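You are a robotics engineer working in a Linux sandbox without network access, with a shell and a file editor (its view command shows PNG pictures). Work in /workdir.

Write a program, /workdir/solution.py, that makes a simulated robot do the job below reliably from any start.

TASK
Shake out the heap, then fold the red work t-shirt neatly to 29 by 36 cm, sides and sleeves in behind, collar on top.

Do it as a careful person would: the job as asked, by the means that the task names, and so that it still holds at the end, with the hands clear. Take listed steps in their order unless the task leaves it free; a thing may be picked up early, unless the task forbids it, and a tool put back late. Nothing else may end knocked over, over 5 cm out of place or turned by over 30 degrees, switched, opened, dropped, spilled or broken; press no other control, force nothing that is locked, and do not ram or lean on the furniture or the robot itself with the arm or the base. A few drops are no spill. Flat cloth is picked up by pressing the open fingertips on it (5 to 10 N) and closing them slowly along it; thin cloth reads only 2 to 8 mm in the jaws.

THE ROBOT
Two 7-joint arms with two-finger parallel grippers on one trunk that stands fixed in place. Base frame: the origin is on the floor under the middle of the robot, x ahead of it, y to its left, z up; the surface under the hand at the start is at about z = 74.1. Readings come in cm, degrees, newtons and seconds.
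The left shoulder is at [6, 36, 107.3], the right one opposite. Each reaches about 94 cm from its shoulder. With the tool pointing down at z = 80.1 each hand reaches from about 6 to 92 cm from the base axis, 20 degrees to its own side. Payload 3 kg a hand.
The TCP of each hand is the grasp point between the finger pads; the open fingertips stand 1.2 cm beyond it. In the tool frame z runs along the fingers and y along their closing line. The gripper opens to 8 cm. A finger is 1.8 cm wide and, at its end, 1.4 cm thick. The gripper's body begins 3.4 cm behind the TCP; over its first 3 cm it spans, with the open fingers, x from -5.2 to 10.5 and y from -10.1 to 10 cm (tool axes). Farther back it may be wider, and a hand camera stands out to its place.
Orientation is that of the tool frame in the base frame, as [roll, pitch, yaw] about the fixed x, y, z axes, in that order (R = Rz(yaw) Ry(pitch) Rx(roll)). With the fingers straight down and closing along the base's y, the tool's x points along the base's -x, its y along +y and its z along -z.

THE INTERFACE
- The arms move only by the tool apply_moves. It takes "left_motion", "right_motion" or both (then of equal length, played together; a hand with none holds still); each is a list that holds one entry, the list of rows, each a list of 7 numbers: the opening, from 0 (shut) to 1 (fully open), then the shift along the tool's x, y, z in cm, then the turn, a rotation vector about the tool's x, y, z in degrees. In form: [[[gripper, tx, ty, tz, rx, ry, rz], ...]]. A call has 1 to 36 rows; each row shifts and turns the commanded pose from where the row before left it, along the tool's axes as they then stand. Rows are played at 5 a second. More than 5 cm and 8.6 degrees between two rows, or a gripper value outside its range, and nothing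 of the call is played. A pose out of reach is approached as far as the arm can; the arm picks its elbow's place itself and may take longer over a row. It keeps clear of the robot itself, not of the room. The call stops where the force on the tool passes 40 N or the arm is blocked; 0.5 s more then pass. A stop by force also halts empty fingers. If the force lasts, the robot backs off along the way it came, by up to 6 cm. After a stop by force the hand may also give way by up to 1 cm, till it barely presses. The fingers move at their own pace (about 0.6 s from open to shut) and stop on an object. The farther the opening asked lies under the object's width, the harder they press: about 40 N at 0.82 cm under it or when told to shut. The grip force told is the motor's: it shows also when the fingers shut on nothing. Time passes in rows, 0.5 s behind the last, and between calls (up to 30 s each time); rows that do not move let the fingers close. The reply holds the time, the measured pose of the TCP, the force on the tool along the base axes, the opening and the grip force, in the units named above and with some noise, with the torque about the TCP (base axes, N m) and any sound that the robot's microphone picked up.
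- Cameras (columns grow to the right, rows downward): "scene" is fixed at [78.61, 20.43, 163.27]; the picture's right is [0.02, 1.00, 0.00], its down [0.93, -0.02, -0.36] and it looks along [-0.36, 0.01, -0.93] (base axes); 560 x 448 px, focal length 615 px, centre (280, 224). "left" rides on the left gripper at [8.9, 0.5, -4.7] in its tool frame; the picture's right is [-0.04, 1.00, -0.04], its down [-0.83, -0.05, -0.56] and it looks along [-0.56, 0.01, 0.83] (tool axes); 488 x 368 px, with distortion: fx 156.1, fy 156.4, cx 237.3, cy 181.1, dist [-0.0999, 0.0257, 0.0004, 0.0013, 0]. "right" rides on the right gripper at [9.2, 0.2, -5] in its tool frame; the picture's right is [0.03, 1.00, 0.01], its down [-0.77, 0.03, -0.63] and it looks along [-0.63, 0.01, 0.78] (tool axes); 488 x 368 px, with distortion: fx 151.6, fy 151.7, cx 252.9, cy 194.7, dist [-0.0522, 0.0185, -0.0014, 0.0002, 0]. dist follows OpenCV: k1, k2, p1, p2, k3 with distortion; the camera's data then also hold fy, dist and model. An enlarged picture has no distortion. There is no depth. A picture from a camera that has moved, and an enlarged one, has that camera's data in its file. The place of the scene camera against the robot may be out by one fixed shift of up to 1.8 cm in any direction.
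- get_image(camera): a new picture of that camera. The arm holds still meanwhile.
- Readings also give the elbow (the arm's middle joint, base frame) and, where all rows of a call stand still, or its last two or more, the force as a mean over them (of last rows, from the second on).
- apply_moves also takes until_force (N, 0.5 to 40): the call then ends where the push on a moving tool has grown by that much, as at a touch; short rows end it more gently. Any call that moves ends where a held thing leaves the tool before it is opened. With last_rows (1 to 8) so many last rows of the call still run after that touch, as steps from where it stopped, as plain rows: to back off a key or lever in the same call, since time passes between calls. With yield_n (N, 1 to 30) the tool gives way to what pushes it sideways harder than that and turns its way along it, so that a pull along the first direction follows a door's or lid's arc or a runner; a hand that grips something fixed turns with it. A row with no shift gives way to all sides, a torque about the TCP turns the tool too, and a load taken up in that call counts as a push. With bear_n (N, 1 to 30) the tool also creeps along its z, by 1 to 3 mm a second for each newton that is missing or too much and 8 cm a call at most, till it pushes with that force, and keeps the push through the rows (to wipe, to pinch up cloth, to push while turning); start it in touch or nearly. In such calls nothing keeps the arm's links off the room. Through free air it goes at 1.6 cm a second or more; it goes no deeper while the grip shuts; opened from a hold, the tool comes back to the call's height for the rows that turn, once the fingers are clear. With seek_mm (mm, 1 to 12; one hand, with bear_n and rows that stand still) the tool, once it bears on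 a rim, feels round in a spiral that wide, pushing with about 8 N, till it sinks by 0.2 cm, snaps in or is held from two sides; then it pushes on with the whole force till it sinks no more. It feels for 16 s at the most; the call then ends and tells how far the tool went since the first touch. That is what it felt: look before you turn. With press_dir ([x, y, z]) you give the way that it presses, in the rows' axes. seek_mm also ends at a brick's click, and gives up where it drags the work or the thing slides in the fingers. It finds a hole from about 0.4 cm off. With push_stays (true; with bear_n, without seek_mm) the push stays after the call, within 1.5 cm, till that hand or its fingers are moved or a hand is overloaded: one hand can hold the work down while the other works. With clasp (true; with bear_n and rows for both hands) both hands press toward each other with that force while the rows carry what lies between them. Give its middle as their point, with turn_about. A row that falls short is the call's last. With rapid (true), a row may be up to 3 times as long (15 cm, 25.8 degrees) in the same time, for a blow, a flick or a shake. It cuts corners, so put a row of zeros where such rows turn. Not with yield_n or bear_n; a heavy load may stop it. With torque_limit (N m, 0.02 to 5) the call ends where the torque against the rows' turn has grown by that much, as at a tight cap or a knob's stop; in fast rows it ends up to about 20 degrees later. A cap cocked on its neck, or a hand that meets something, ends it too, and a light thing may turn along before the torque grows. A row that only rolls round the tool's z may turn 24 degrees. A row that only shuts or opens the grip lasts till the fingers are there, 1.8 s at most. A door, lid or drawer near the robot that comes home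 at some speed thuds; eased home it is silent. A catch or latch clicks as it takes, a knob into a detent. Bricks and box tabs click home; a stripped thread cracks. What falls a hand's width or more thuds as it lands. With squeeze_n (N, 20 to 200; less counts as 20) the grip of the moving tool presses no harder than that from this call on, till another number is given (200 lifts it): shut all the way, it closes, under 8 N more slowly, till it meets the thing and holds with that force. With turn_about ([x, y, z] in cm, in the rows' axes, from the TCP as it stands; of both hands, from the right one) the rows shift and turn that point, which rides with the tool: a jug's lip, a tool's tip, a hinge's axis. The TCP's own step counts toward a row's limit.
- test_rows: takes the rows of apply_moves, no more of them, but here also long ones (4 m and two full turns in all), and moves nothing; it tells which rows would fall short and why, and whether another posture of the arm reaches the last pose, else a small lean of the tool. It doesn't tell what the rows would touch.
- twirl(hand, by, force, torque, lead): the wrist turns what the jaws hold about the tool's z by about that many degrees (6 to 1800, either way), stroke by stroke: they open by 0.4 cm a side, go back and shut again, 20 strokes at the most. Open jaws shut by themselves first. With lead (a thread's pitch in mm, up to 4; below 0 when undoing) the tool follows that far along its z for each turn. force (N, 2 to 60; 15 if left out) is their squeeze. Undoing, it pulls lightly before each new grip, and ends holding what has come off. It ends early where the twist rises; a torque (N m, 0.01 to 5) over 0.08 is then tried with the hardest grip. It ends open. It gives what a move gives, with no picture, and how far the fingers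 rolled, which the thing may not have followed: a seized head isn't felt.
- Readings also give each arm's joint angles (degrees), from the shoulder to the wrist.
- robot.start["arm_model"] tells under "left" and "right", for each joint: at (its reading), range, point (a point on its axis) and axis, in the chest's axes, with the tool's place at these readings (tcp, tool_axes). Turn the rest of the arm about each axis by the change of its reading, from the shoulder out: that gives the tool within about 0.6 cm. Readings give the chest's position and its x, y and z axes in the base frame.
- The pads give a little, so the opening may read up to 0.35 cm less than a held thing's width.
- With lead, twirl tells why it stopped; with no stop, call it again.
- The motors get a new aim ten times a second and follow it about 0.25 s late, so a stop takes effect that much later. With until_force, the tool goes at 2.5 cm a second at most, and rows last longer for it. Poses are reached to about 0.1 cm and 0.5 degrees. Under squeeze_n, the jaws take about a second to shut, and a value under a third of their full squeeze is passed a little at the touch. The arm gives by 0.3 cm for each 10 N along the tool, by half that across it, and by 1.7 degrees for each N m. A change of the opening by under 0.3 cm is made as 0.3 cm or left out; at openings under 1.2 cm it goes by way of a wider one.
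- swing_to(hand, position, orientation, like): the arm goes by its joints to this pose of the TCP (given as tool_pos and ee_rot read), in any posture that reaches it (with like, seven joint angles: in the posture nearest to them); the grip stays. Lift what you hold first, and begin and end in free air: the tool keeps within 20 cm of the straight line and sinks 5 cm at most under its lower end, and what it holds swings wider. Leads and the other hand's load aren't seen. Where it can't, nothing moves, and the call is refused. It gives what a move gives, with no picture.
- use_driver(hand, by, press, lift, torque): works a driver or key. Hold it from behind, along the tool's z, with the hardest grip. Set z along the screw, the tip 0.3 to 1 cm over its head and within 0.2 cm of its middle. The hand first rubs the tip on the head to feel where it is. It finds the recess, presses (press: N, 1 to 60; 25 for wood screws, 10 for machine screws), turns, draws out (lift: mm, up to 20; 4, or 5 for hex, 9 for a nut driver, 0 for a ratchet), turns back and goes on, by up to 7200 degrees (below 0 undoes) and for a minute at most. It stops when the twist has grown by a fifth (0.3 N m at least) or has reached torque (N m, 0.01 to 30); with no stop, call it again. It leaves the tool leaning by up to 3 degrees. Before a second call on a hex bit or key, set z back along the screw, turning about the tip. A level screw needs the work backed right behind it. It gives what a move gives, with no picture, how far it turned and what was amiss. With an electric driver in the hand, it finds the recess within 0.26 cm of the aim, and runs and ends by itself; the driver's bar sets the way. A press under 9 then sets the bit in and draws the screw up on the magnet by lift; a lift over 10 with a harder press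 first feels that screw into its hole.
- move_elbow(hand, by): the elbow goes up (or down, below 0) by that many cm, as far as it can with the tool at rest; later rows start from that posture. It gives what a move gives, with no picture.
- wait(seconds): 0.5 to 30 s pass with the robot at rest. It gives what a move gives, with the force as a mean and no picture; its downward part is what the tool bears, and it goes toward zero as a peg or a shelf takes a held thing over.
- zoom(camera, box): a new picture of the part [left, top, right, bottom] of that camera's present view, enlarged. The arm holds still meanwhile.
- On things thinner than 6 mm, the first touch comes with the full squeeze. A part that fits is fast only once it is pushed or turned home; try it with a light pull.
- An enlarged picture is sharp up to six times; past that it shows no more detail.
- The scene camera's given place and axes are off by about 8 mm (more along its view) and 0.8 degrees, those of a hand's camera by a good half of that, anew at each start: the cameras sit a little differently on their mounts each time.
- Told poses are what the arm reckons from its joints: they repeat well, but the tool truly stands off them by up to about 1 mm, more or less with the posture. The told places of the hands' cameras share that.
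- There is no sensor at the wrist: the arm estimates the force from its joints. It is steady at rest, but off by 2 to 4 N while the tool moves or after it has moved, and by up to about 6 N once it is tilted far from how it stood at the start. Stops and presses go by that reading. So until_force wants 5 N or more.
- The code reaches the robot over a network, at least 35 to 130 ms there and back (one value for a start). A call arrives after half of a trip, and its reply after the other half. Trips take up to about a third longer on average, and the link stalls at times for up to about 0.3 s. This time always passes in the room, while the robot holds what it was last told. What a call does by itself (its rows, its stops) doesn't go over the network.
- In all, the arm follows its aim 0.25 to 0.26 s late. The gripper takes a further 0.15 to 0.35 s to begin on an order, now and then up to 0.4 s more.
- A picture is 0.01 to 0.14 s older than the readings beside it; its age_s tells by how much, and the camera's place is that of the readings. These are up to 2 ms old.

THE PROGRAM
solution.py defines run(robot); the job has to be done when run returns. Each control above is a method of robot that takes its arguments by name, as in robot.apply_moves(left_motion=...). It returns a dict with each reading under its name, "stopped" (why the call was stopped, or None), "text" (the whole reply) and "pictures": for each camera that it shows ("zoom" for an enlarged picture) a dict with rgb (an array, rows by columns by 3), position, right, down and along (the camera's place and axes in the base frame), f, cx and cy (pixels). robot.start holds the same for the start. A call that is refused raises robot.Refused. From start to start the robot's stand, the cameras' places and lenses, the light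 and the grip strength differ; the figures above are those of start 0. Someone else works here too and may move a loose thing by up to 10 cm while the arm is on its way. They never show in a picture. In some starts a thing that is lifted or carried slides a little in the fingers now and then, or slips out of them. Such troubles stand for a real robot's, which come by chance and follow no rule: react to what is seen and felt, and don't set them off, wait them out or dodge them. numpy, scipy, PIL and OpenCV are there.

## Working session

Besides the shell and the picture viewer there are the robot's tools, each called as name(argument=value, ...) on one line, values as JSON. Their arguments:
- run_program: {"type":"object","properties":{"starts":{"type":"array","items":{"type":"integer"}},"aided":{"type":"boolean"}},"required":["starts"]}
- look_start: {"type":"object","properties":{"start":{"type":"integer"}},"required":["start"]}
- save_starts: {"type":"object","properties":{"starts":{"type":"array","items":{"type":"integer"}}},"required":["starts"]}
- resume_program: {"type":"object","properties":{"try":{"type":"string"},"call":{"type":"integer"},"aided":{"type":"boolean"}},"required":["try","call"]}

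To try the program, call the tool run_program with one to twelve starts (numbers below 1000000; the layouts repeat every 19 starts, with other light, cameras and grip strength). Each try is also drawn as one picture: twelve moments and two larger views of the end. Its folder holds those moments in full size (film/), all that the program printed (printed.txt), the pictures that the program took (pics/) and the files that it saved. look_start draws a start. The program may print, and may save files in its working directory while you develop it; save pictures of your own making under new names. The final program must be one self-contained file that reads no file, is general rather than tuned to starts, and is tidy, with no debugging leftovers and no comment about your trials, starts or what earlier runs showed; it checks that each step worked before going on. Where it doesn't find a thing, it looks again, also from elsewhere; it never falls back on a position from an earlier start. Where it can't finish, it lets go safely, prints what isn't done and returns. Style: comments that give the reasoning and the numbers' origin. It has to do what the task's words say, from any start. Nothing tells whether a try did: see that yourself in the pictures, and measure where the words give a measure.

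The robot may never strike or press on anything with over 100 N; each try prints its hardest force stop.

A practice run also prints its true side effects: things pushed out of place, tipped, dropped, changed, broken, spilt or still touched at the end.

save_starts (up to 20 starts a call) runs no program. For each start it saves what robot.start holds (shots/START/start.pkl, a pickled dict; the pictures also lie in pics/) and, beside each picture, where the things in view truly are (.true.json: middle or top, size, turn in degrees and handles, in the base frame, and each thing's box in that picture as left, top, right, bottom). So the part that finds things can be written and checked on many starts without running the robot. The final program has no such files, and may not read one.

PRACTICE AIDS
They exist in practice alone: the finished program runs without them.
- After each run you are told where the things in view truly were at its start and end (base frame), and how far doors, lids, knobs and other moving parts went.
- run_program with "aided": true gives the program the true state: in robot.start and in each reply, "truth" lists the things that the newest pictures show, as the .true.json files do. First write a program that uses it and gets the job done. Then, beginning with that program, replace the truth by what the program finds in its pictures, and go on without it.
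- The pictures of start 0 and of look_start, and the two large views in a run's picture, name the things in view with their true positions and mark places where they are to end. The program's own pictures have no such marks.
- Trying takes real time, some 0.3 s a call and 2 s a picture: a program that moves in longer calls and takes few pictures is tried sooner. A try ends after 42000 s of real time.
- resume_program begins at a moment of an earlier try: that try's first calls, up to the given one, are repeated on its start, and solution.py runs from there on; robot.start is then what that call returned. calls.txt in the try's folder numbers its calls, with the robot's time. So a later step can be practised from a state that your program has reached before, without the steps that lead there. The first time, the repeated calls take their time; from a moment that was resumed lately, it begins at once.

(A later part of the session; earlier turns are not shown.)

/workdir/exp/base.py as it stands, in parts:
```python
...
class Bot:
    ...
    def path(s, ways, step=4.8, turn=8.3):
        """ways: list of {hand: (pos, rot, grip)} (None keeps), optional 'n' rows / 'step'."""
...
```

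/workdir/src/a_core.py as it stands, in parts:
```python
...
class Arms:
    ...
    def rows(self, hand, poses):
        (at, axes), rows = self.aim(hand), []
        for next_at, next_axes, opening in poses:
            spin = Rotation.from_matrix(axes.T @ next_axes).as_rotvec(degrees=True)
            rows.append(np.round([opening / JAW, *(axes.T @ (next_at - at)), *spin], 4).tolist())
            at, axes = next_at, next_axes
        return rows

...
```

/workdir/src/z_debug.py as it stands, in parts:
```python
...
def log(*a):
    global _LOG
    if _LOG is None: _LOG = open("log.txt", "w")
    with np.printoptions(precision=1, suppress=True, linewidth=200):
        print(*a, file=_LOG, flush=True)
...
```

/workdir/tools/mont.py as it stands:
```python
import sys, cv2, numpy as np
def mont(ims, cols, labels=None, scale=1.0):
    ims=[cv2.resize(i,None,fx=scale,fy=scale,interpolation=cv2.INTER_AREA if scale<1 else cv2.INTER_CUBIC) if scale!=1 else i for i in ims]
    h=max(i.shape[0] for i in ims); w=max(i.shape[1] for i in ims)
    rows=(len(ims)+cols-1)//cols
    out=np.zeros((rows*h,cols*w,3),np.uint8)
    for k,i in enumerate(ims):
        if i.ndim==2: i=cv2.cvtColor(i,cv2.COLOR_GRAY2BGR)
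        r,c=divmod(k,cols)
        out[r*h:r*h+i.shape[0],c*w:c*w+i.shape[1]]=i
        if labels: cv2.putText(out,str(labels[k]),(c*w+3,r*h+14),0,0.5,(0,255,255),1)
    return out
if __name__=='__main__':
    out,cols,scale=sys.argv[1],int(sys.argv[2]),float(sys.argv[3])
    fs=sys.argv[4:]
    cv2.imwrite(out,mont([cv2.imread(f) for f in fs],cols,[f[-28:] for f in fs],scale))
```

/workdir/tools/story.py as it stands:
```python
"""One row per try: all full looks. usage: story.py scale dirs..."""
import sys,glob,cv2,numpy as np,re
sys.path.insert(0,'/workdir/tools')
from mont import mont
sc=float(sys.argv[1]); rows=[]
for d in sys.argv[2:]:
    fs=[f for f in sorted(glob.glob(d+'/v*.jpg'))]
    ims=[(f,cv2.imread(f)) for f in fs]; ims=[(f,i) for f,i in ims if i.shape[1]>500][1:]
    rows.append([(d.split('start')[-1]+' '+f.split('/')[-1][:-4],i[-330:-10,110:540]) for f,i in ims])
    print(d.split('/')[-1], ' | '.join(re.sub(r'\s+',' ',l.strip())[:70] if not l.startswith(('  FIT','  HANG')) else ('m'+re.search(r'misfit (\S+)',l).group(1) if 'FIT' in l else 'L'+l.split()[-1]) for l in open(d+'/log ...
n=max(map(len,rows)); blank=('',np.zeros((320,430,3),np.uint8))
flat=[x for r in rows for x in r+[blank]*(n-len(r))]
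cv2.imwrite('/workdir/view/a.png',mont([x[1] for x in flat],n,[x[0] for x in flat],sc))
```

```bash
cd /workdir && python tools/story.py 0.5 runs/011_start{0,1,2,3,6,8} && cp view/a.png view/a1.png && python tools/story.py 0.5 runs/011_start{9,10,12,14,15,16}
```

```text
011_start0 m2.99 | rope 1 | L64.5 | stretch | m0.47 | m0.46 | rope -1 | L78.0 | stretch | m1.34 | m1.38 | rope -1 | L79.8 | stretch | MISHAP stopped in row 4 (left hand): the held thing left the tool; the | m1.85 | rope 1 | L78.0 | stretch
011_start1 m2.27 | rope 1 | L74.8 | stretch | m0.4 | spread | m0.68 | half_fold | REFUSED swing_to step/fold_in_half/pinch/swing it found no way there;  | REFUSED swing_to step/fold_in_half/pinch/swing it found no way there;  | REFUSED swing_to step/fold_in_half/pinch/swing it found no way there;  | REFUSED swing_to step/fold_in_half/pinch/swing it found no way there;  | MISHAP the left arm finds no way | m0.68 | half_fold | REFUSED swing_to step/fold_in_half/pinch/swing it found no way there;  | REFUSED swing_to step/fold_in_half/pinch/swing it found no way there;  | REFUSED swing_to step/fold_in_half/pinch/swing it found no way there;  | REFUSED swing_to step/fold_in_half/pinch/swing it found no way there;  | MISHAP the left arm finds no way | m0.69 | half_fold | REFUSED swing_to step/fold_in_half/pinch/swing it found no way there;  | REFUSED swing_to step/fold_in_half/pinch/swing it found no way there;  | REFUSED swing_to step/fold_in_half/pinch/swing it found no way there;  | REFUSED swing_to step/fold_in_half/pinch/swing it found no way there;  | MISHAP the left arm finds no way | m0.68 | half_fold | REFUSED swing_to step/fold_in_half/pinch/swing it found no way there;  | REFUSED swing_to step/fold_in_half/pinch/swing it found no way there;  | REFUSED swing_to step/fold_in_half/pinch/swing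 it found no way there;  | REFUSED swing_to step/fold_in_half/pinch/swing it found no way there;  | MISHAP the left arm finds no way | m0.68 | half_fold | REFUSED swing_to step/fold_in_half/pinch/swing it found no way there;  | REFUSED swing_to step/fold_in_half/pinch/swing it found no way there;  | REFUSED swing_to step/fold_in_half/pinch/swing it found no way there;  | REFUSED swing_to step/fold_in_half/pinch/swing it found no way there;  | MISHAP the left arm finds no way | m0.68 | half_fold | REFUSED swing_to step/fold_in_half/pinch/swing it found no way there;  | REFUSED swing_to step/fold_in_half/pinch/swing it found no way there;  | REFUSED swing_to step/fold_in_half/pinch/swing it found no way there;  | REFUSED swing_to step/fold_in_half/pinch/swing it found no way there;  | MISHAP the left arm finds no way | m0.68 | half_fold | REFUSED swing_to step/fold_in_half/pinch/swing it found no way there;  | REFUSED swing_to step/fold_in_half/pinch/swing it found no way there;  | REFUSED swing_to step/fold_in_half/pinch/swing it found no way there;  | REFUSED swing_to step/fold_in_half/pinch/swing it found no way there;  | MISHAP the left arm finds no way | m0.68 | half_fold | REFUSED swing_to step/fold_in_half/pinch/swing it found no way there;  | REFUSED swing_to step/fold_in_half/pinch/swing it found no way there;  | REFUSED swing_to step/fold_in_half/pinch/swing it found no way there;  | REFUSED swing_to step/fold_in_half/pinch/swing it found no way there;  | MISHAP the left arm finds no way | m0.68 | half_fold | REFUSED swing_to step/fold_in_half/pinch/swing it found no way there;  | REFUSED swing_to step/fold_in_half/pinch/swing it found no way there;  | REFUSED swing_to step/fold_in_half/pinch/swing it found no way there;  | REFUSED swing_to step/fold_in_half/pinch/swing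 it found no way there;  | MISHAP the left arm finds no way | m0.68 | half_fold | REFUSED swing_to step/fold_in_half/pinch/swing it found no way there;  | REFUSED swing_to step/fold_in_half/pinch/swing it found no way there;  | REFUSED swing_to step/fold_in_half/pinch/swing it found no way there;  | REFUSED swing_to step/fold_in_half/pinch/swing it found no way there;  | MISHAP the left arm finds no way | m0.68 | half_fold | REFUSED swing_to step/fold_in_half/pinch/swing it found no way there;  | REFUSED swing_to step/fold_in_half/pinch/swing it found no way there;  | REFUSED swing_to step/fold_in_half/pinch/swing it found no way there;  | REFUSED swing_to step/fold_in_half/pinch/swing it found no way there;  | MISHAP the left arm finds no way | m0.68 | half_fold | REFUSED swing_to step/fold_in_half/pinch/swing it found no way there;  | REFUSED swing_to step/fold_in_half/pinch/swing it found no way there;  | REFUSED swing_to step/fold_in_half/pinch/swing it found no way there;  | REFUSED swing_to step/fold_in_half/pinch/swing it found no way there;  | MISHAP the left arm finds no way | m0.68 | half_fold | REFUSED swing_to step/fold_in_half/pinch/swing it found no way there;  | REFUSED swing_to step/fold_in_half/pinch/swing it found no way there;  | REFUSED swing_to step/fold_in_half/pinch/swing it found no way there;  | REFUSED swing_to step/fold_in_half/pinch/swing it found no way there;  | MISHAP the left arm finds no way | m0.68 | half_fold | REFUSED swing_to step/fold_in_half/pinch/swing it found no way there;  | REFUSED swing_to step/fold_in_half/pinch/swing it found no way there;  | REFUSED swing_to step/fold_in_half/pinch/swing it found no way there;  | REFUSED swing_to step/fold_in_half/pinch/swing it found no way there;  | MISHAP the left arm finds no way | m0.68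 | half_fold | REFUSED swing_to step/fold_in_half/pinch/swing it found no way there;  | REFUSED swing_to step/fold_in_half/pinch/swing it found no way there;  | REFUSED swing_to step/fold_in_half/pinch/swing it found no way there;  | REFUSED swing_to step/fold_in_half/pinch/swing it found no way there;  | MISHAP the left arm finds no way | m0.69 | half_fold | REFUSED swing_to step/fold_in_half/pinch/swing it found no way there;  | REFUSED swing_to step/fold_in_half/pinch/swing it found no way there;  | REFUSED swing_to step/fold_in_half/pinch/swing it found no way there;  | REFUSED swing_to step/fold_in_half/pinch/swing it found no way there;  | MISHAP the left arm finds no way | m0.68 | half_fold | REFUSED swing_to step/fold_in_half/pinch/swing it found no way there;  | REFUSED swing_to step/fold_in_half/pinch/swing it found no way there;  | REFUSED swing_to step/fold_in_half/pinch/swing it found no way there;  | REFUSED swing_to step/fold_in_half/pinch/swing it found no way there;  | MISHAP the left arm finds no way | m0.68 | half_fold | REFUSED swing_to step/fold_in_half/pinch/swing it found no way there;  | REFUSED swing_to step/fold_in_half/pinch/swing it found no way there;  | REFUSED swing_to step/fold_in_half/pinch/swing it found no way there;  | REFUSED swing_to step/fold_in_half/pinch/swing it found no way there;  | MISHAP the left arm finds no way
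011_start2 m2.44 | rope 1 | L70.8 | stretch | m0.79 | m0.69 | spread | m0.52 | spread | m0.4 | spread | m0.63 | half_fold | side 1 | side 2 | MISHAP a hand fell short of its aim
011_start3 m2.26 | rope 1 | L75.5 | stretch | m1.66 | m1.76 | rope -1 | L79.2 | stretch | m0.31 | spread | m0.55 | spread | m0.68 | half_fold | side 1 | side 2
011_start6 m2.62 | rope 1 | L43.8 | rerope | L73.2 | stretch | m0.42 | spread | m0.36 | spread | m0.59 | half_fold | REFUSED swing_to step/fold_in_half/pinch/swing it found no way there;  | REFUSED swing_to step/fold_in_half/pinch/swing it found no way there;  | REFUSED swing_to step/fold_in_half/pinch/swing it found no way there;  | REFUSED swing_to step/fold_in_half/pinch/swing it found no way there;  | MISHAP the left arm finds no way | m0.59 | half_fold | REFUSED swing_to step/fold_in_half/pinch/swing it found no way there;  | REFUSED swing_to step/fold_in_half/pinch/swing it found no way there;  | REFUSED swing_to step/fold_in_half/pinch/swing it found no way there;  | REFUSED swing_to step/fold_in_half/pinch/swing it found no way there;  | MISHAP the left arm finds no way | m0.59 | half_fold | MISHAP the right hand holds no cloth | m2.28 | rope 1 | L74.2 | stretch
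011_start8 m2.55 | rope 1 | L70.0 | stretch | m0.55 | spread | m1.06 | rope -1 | L72.8 | stretch | m0.75 | m1.44 | rope -1 | L76.0 | stretch | MISHAP a place to pinch is out of reach | m1.84 | rope -1 | L52.8 | rerope | L75.5 | stretch
011_start9 m2.56 | rope 1 | L65.2 | stretch | m0.35 | spread | m1.07 | rope -1 | L69.5 | stretch | m1.24 | m1.28 | rope -1 | L72.0 | stretch
011_start10 m2.28 | rope 1 | L70.2 | stretch | m0.78 | m0.74 | spread | m0.27 | spread | m0.96 | half_fold | MISHAP a place to pinch is out of reach | m0.96 | half_fold | MISHAP a place to pinch is out of reach | m0.96 | half_fold | MISHAP a place to pinch is out of reach | m0.96 | half_fold | MISHAP a place to pinch is out of reach | m0.96 | half_fold | MISHAP a place to pinch is out of reach | m0.96 | half_fold | MISHAP a place to pinch is out of reach | m0.96 | half_fold | MISHAP a place to pinch is out of reach | m0.96 | half_fold | MISHAP a place to pinch is out of reach | m0.96 | half_fold | MISHAP a place to pinch is out of reach | m0.96 | half_fold | MISHAP a place to pinch is out of reach | m0.96 | half_fold | MISHAP a place to pinch is out of reach | m0.96 | half_fold | MISHAP a place to pinch is out of reach | m0.96 | half_fold | MISHAP a place to pinch is out of reach | m0.96 | half_fold | MISHAP a place to pinch is out of reach | m0.95 | half_fold | MISHAP a place to pinch is out of reach | m0.96 | half_fold | MISHAP a place to pinch is out of reach
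011_start12 m2.34 | rope 1 | L68.0 | stretch | m0.37 | spread | m0.61 | spread | m0.69 | spread | m0.66 | half_fold | side 1 | side 2
011_start14 m2.47 | rope 1 | L42.2 | rerope | L73.8 | stretch | m1.45 | m1.52 | rope -1 | L75.5 | stretch | m0.74 | spread | m0.86 | rope 1 | L69.5 | stretch
011_start15 m2.33 | rope 1 | L75.2 | stretch | m1.69 | m1.75 | rope -1 | L77.2 | stretch | m0.56 | spread | m1.0 | rope -1 | L75.0 | stretch
011_start16 m2.36 | rope 1 | L68.0 | stretch | m0.38 | spread | m0.9 | rope -1 | L68.0 | stretch | m1.43 | m1.4 | rope -1 | L74.8 | stretch
```

View /workdir/view/a1.png

```text
read_image /workdir/view/a1.png failed: ret.returncode=1, ret.stderr=b'convert: the picture is 4300x960 pixels; each side may be at most 4096\n'
```

View /workdir/view/a.png

```text
read_image /workdir/view/a.png failed: ret.returncode=1, ret.stderr=b'convert: the picture is 4300x960 pixels; each side may be at most 4096\n'
```

```bash
cd /workdir && cat tools/story.py; cat tools/big.py
```

```text
"""One row per try: all full looks. usage: story.py scale dirs..."""
import sys,glob,cv2,numpy as np,re
sys.path.insert(0,'/workdir/tools')
from mont import mont
sc=float(sys.argv[1]); rows=[]
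for d in sys.argv[2:]:
    fs=[f for f in sorted(glob.glob(d+'/v*.jpg'))]
    ims=[(f,cv2.imread(f)) for f in fs]; ims=[(f,i) for f,i in ims if i.shape[1]>500][1:]
    rows.append([(d.split('start')[-1]+' '+f.split('/')[-1][:-4],i[-330:-10,110:540]) for f,i in ims])
    print(d.split('/')[-1], ' | '.join(re.sub(r'\s+',' ',l.strip())[:70] if not l.startswith(('  FIT','  HANG')) else ('m'+re.search(r'misfit (\S+)',l).group(1) if 'FIT' in l else 'L'+l.split()[-1]) for l in open(d+'/log.txt') if l.startswith(('ACT','MISHAP','REFUSED','Traceback','  FIT','  HANG'))).replace('ACT ',''))
n=max(map(len,rows)); blank=('',np.zeros((320,430,3),np.uint8))
flat=[x for r in rows for x in r+[blank]*(n-len(r))]
cv2.imwrite('/workdir/view/a.png',mont([x[1] for x in flat],n,[x[0] for x in flat],sc))
import sys; sys.path.insert(0,'/workdir/tools')
from offline import *
g=load_src('src/a_core.py','src/b_eyes.py')
ims=[];labs=[]
for f in sys.argv[3:]:
    v=load_view(g,f); im=canvas(v,boost=sys.argv[2].endswith('b')); draw_truth(v,im)
    ims.append(im[-310:-30,130:540]); labs.append(f"{f.split('/')[-2]} {f.split('/')[-1][:-4]}")
cv2.imwrite('/workdir/view/a.png',mont(ims,int(sys.argv[1]),labs,float(sys.argv[2].rstrip('b'))))
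```

```bash
cd /workdir && cat > tools/story.py <<'EOF'
"""One row per try: all full looks (repeats dropped). usage: story.py scale dirs..."""
import sys,glob,cv2,numpy as np,re
sys.path.insert(0,'/workdir/tools')
from mont import mont
sc=float(sys.argv[1]); rows=[]
for d in sys.argv[2:]:
    fs=[f for f in sorted(glob.glob(d+'/v*.jpg'))]
    ims=[(f,cv2.imread(f)) for f in fs]; ims=[(f,i) for f,i in ims if i.shape[1]>500]
    if 'c9.' in ims[0][0] or 'c10.' in ims[0][0]: ims=ims[1:]
    keep=[]
    red=lambda i:(i[...,2].astype(int)>i[...,1]*1.3)
    for f,i in ims:
        if keep and (red(i)^red(keep[-1][1])).sum()<3000: keep[-1]=(f,i)
        else: keep.append((f,i))
    rows.append([(d.split('start')[-1]+' '+f.split('/')[-1][:-4],i[-330:-10,110:540]) for f,i in keep[-9:]])
    items=[re.sub(r'\s+',' ',l.strip())[:60] if not l.startswith(('  FIT','  HANG')) else ('m'+re.search(r'misfit (\S+)',l).group(1) if 'FIT' in l else 'L'+l.split()[-1]) for l in open(d+'/log.txt') if l.startswith(('ACT','MISHAP','Traceback','  FIT','  HANG'))]
    print(d.split('/')[-1], ' | '.join(items).replace('ACT ','')[:420])
n=max(map(len,rows)); blank=('',np.zeros((320,430,3),np.uint8))
flat=[x for r in rows for x in r+[blank]*(n-len(r))]
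cv2.imwrite('/workdir/view/a.png',mont([x[1] for x in flat],n,[x[0] for x in flat],sc))
EOF
python tools/story.py 0.65 runs/011_start{0,1,2,3,6,8} >/dev/null && cp view/a.png view/a1.png && python tools/story.py 0.65 runs/011_start{9,10,12,14,15,16} > /dev/null
```

```text
(no output)
```

View /workdir/view/a1.png

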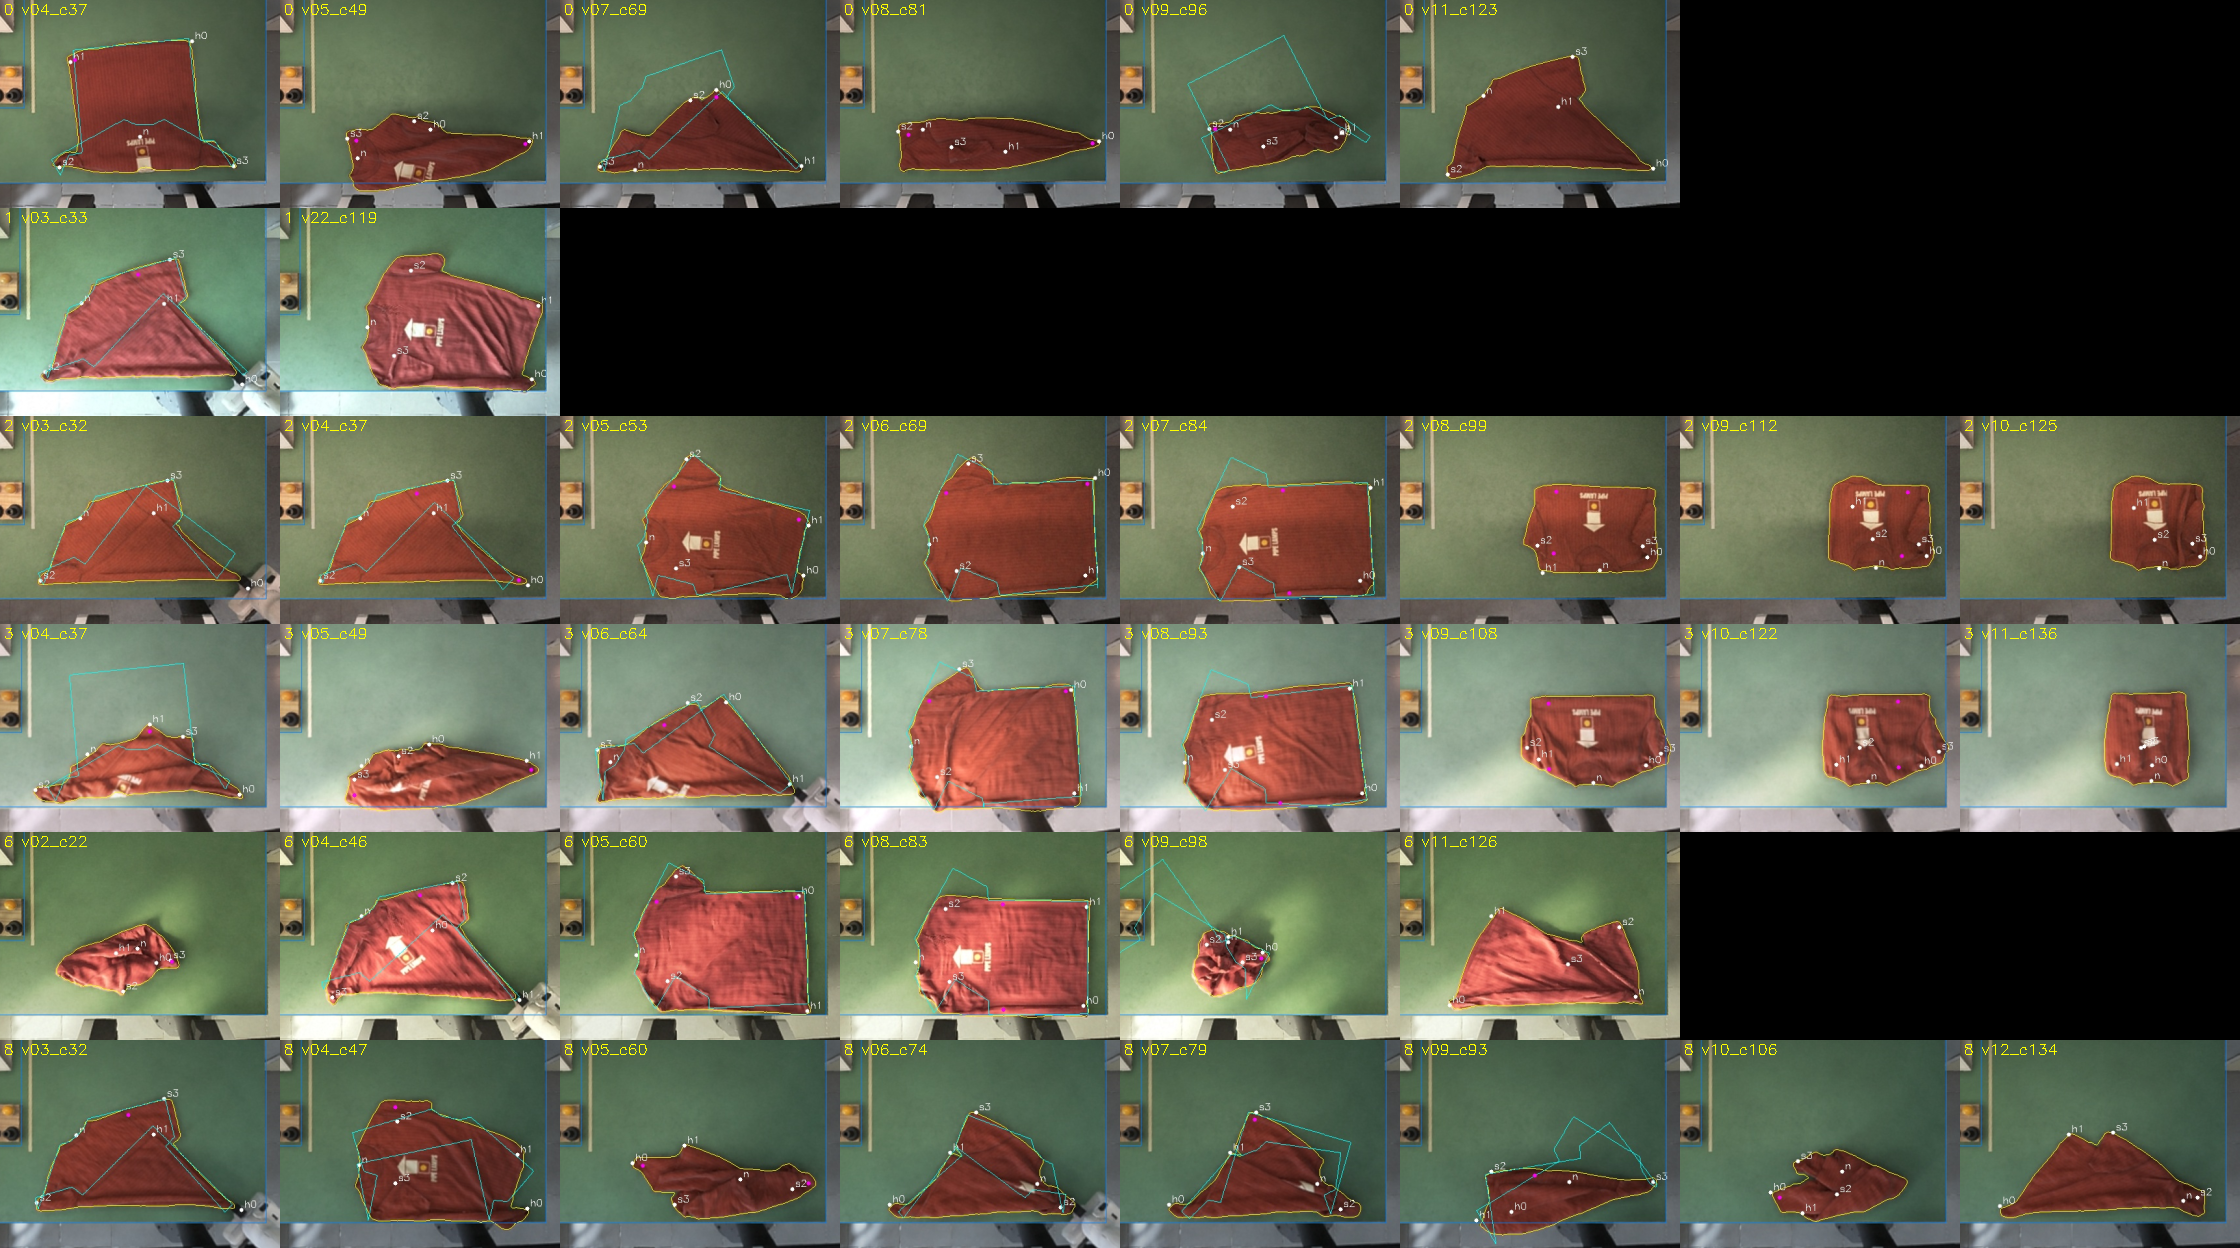

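View /workdir/view/a.png

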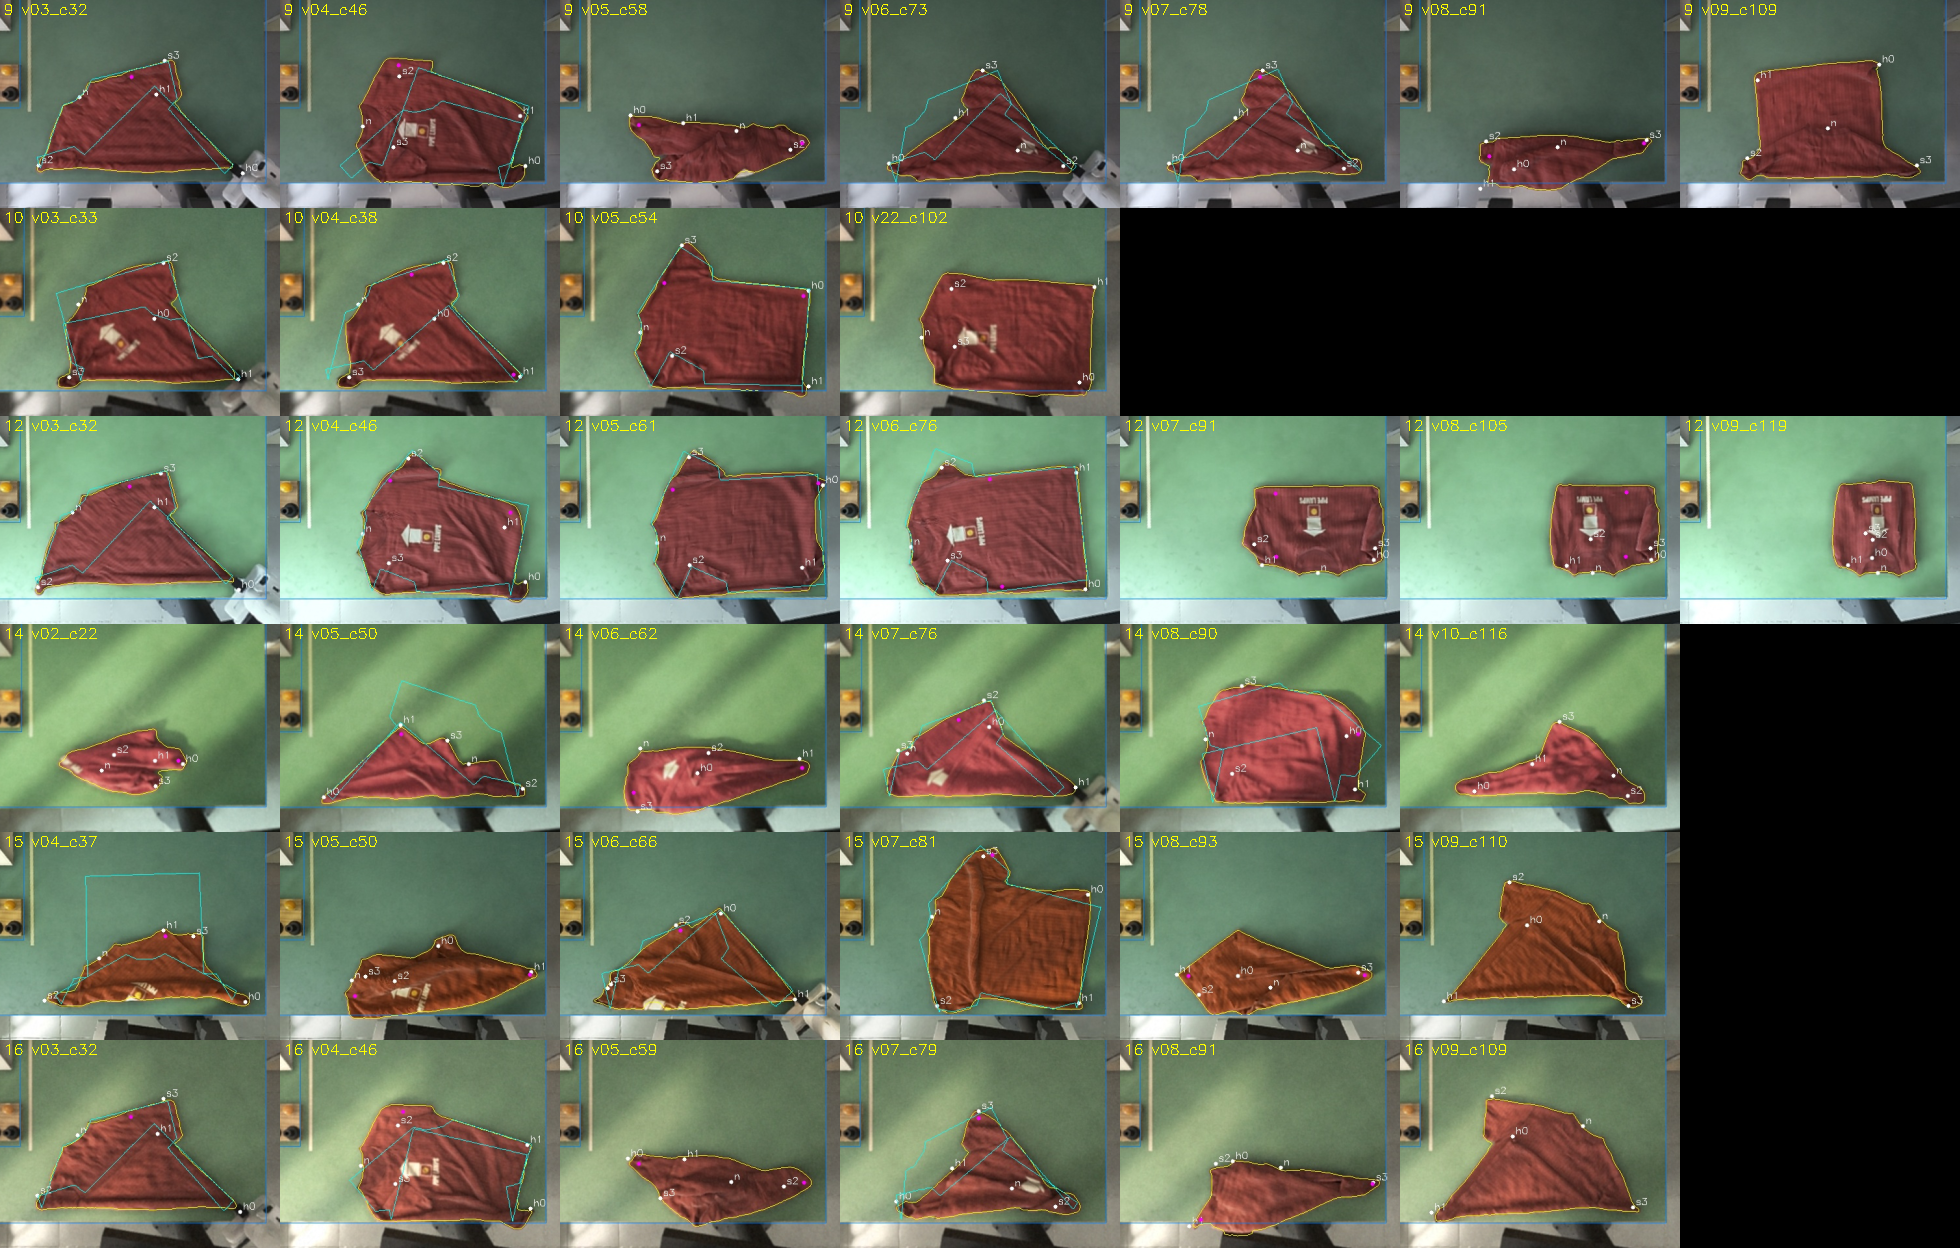

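```bash
cd /workdir && python tools/big.py 4 1.25b runs/011_start12/v0{6,7,8,9}*.pkl runs/011_start3/v{08,09,10,11}*.pkl runs/011_start2/v{07,08,09,10}*.pkl; for s in 12 3 2; do grep -E "BOX|TUCK|TAUT|MISHAP" runs/011_start$s/log.txt | tail -9; done
```

```text
  BOX 0 [28.3 33.5] [0. 1.] [56.8 66.5] fill 0.77
  TAUT 54.2 58.6
  BOX 0 [27.5 42.2] [-0.  1.] [51.2 68.6] fill 0.86
  TAUT 39.6 45.4
  BOX 1 [26.4 28. ] [0. 1.] [34.2 54.5] fill 0.86
  TUCK -43.6 180.5 42.0 34.2
  BOX 2 [26.5 23.5] [0. 1.] [34.7 42. ] fill 0.9
  TUCK -43.7 180.0 -15.3 34.5
  BOX 3 [27.2 27.8] [-0.  1.] [36.6 32.1] fill 0.9
  BOX 0 [25.9 43. ] [-0.  1.] [55.4 65.7] fill 0.82
  TAUT 50.7 62.0
  BOX 0 [22.3 43.6] [-0.1  1. ] [46.9 69.9] fill 0.91
  TAUT 39.3 47.0
  BOX 1 [25.3 27. ] [-0.  1.] [35.3 57.5] fill 0.82
  TUCK -43.0 180.7 44.7 35.0
  BOX 2 [25.7 23.3] [-0.  1.] [35.3 48.5] fill 0.83
  TUCK -43.4 180.5 -18.0 35.1
  BOX 3 [26.1 30.5] [0. 1.] [36.2 32.5] fill 0.91
  BOX 0 [27.5 37.3] [-0.  1.] [55.  66.5] fill 0.79
  TAUT 52.4 57.2
  BOX 0 [22.  38.7] [-0.  1.] [44.9 67.2] fill 0.93
  TAUT 37.6 44.3
  BOX 1 [27. 29.] [0. 1.] [34.  51.5] fill 0.9
  TUCK -42.2 177.8 43.7 33.5
  BOX 2 [29.1 25. ] [0. 1.] [36.2 40.5] fill 0.86
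  TUCK -42.2 174.6 -18.4 34.5
MISHAP a hand fell short of its aim
```

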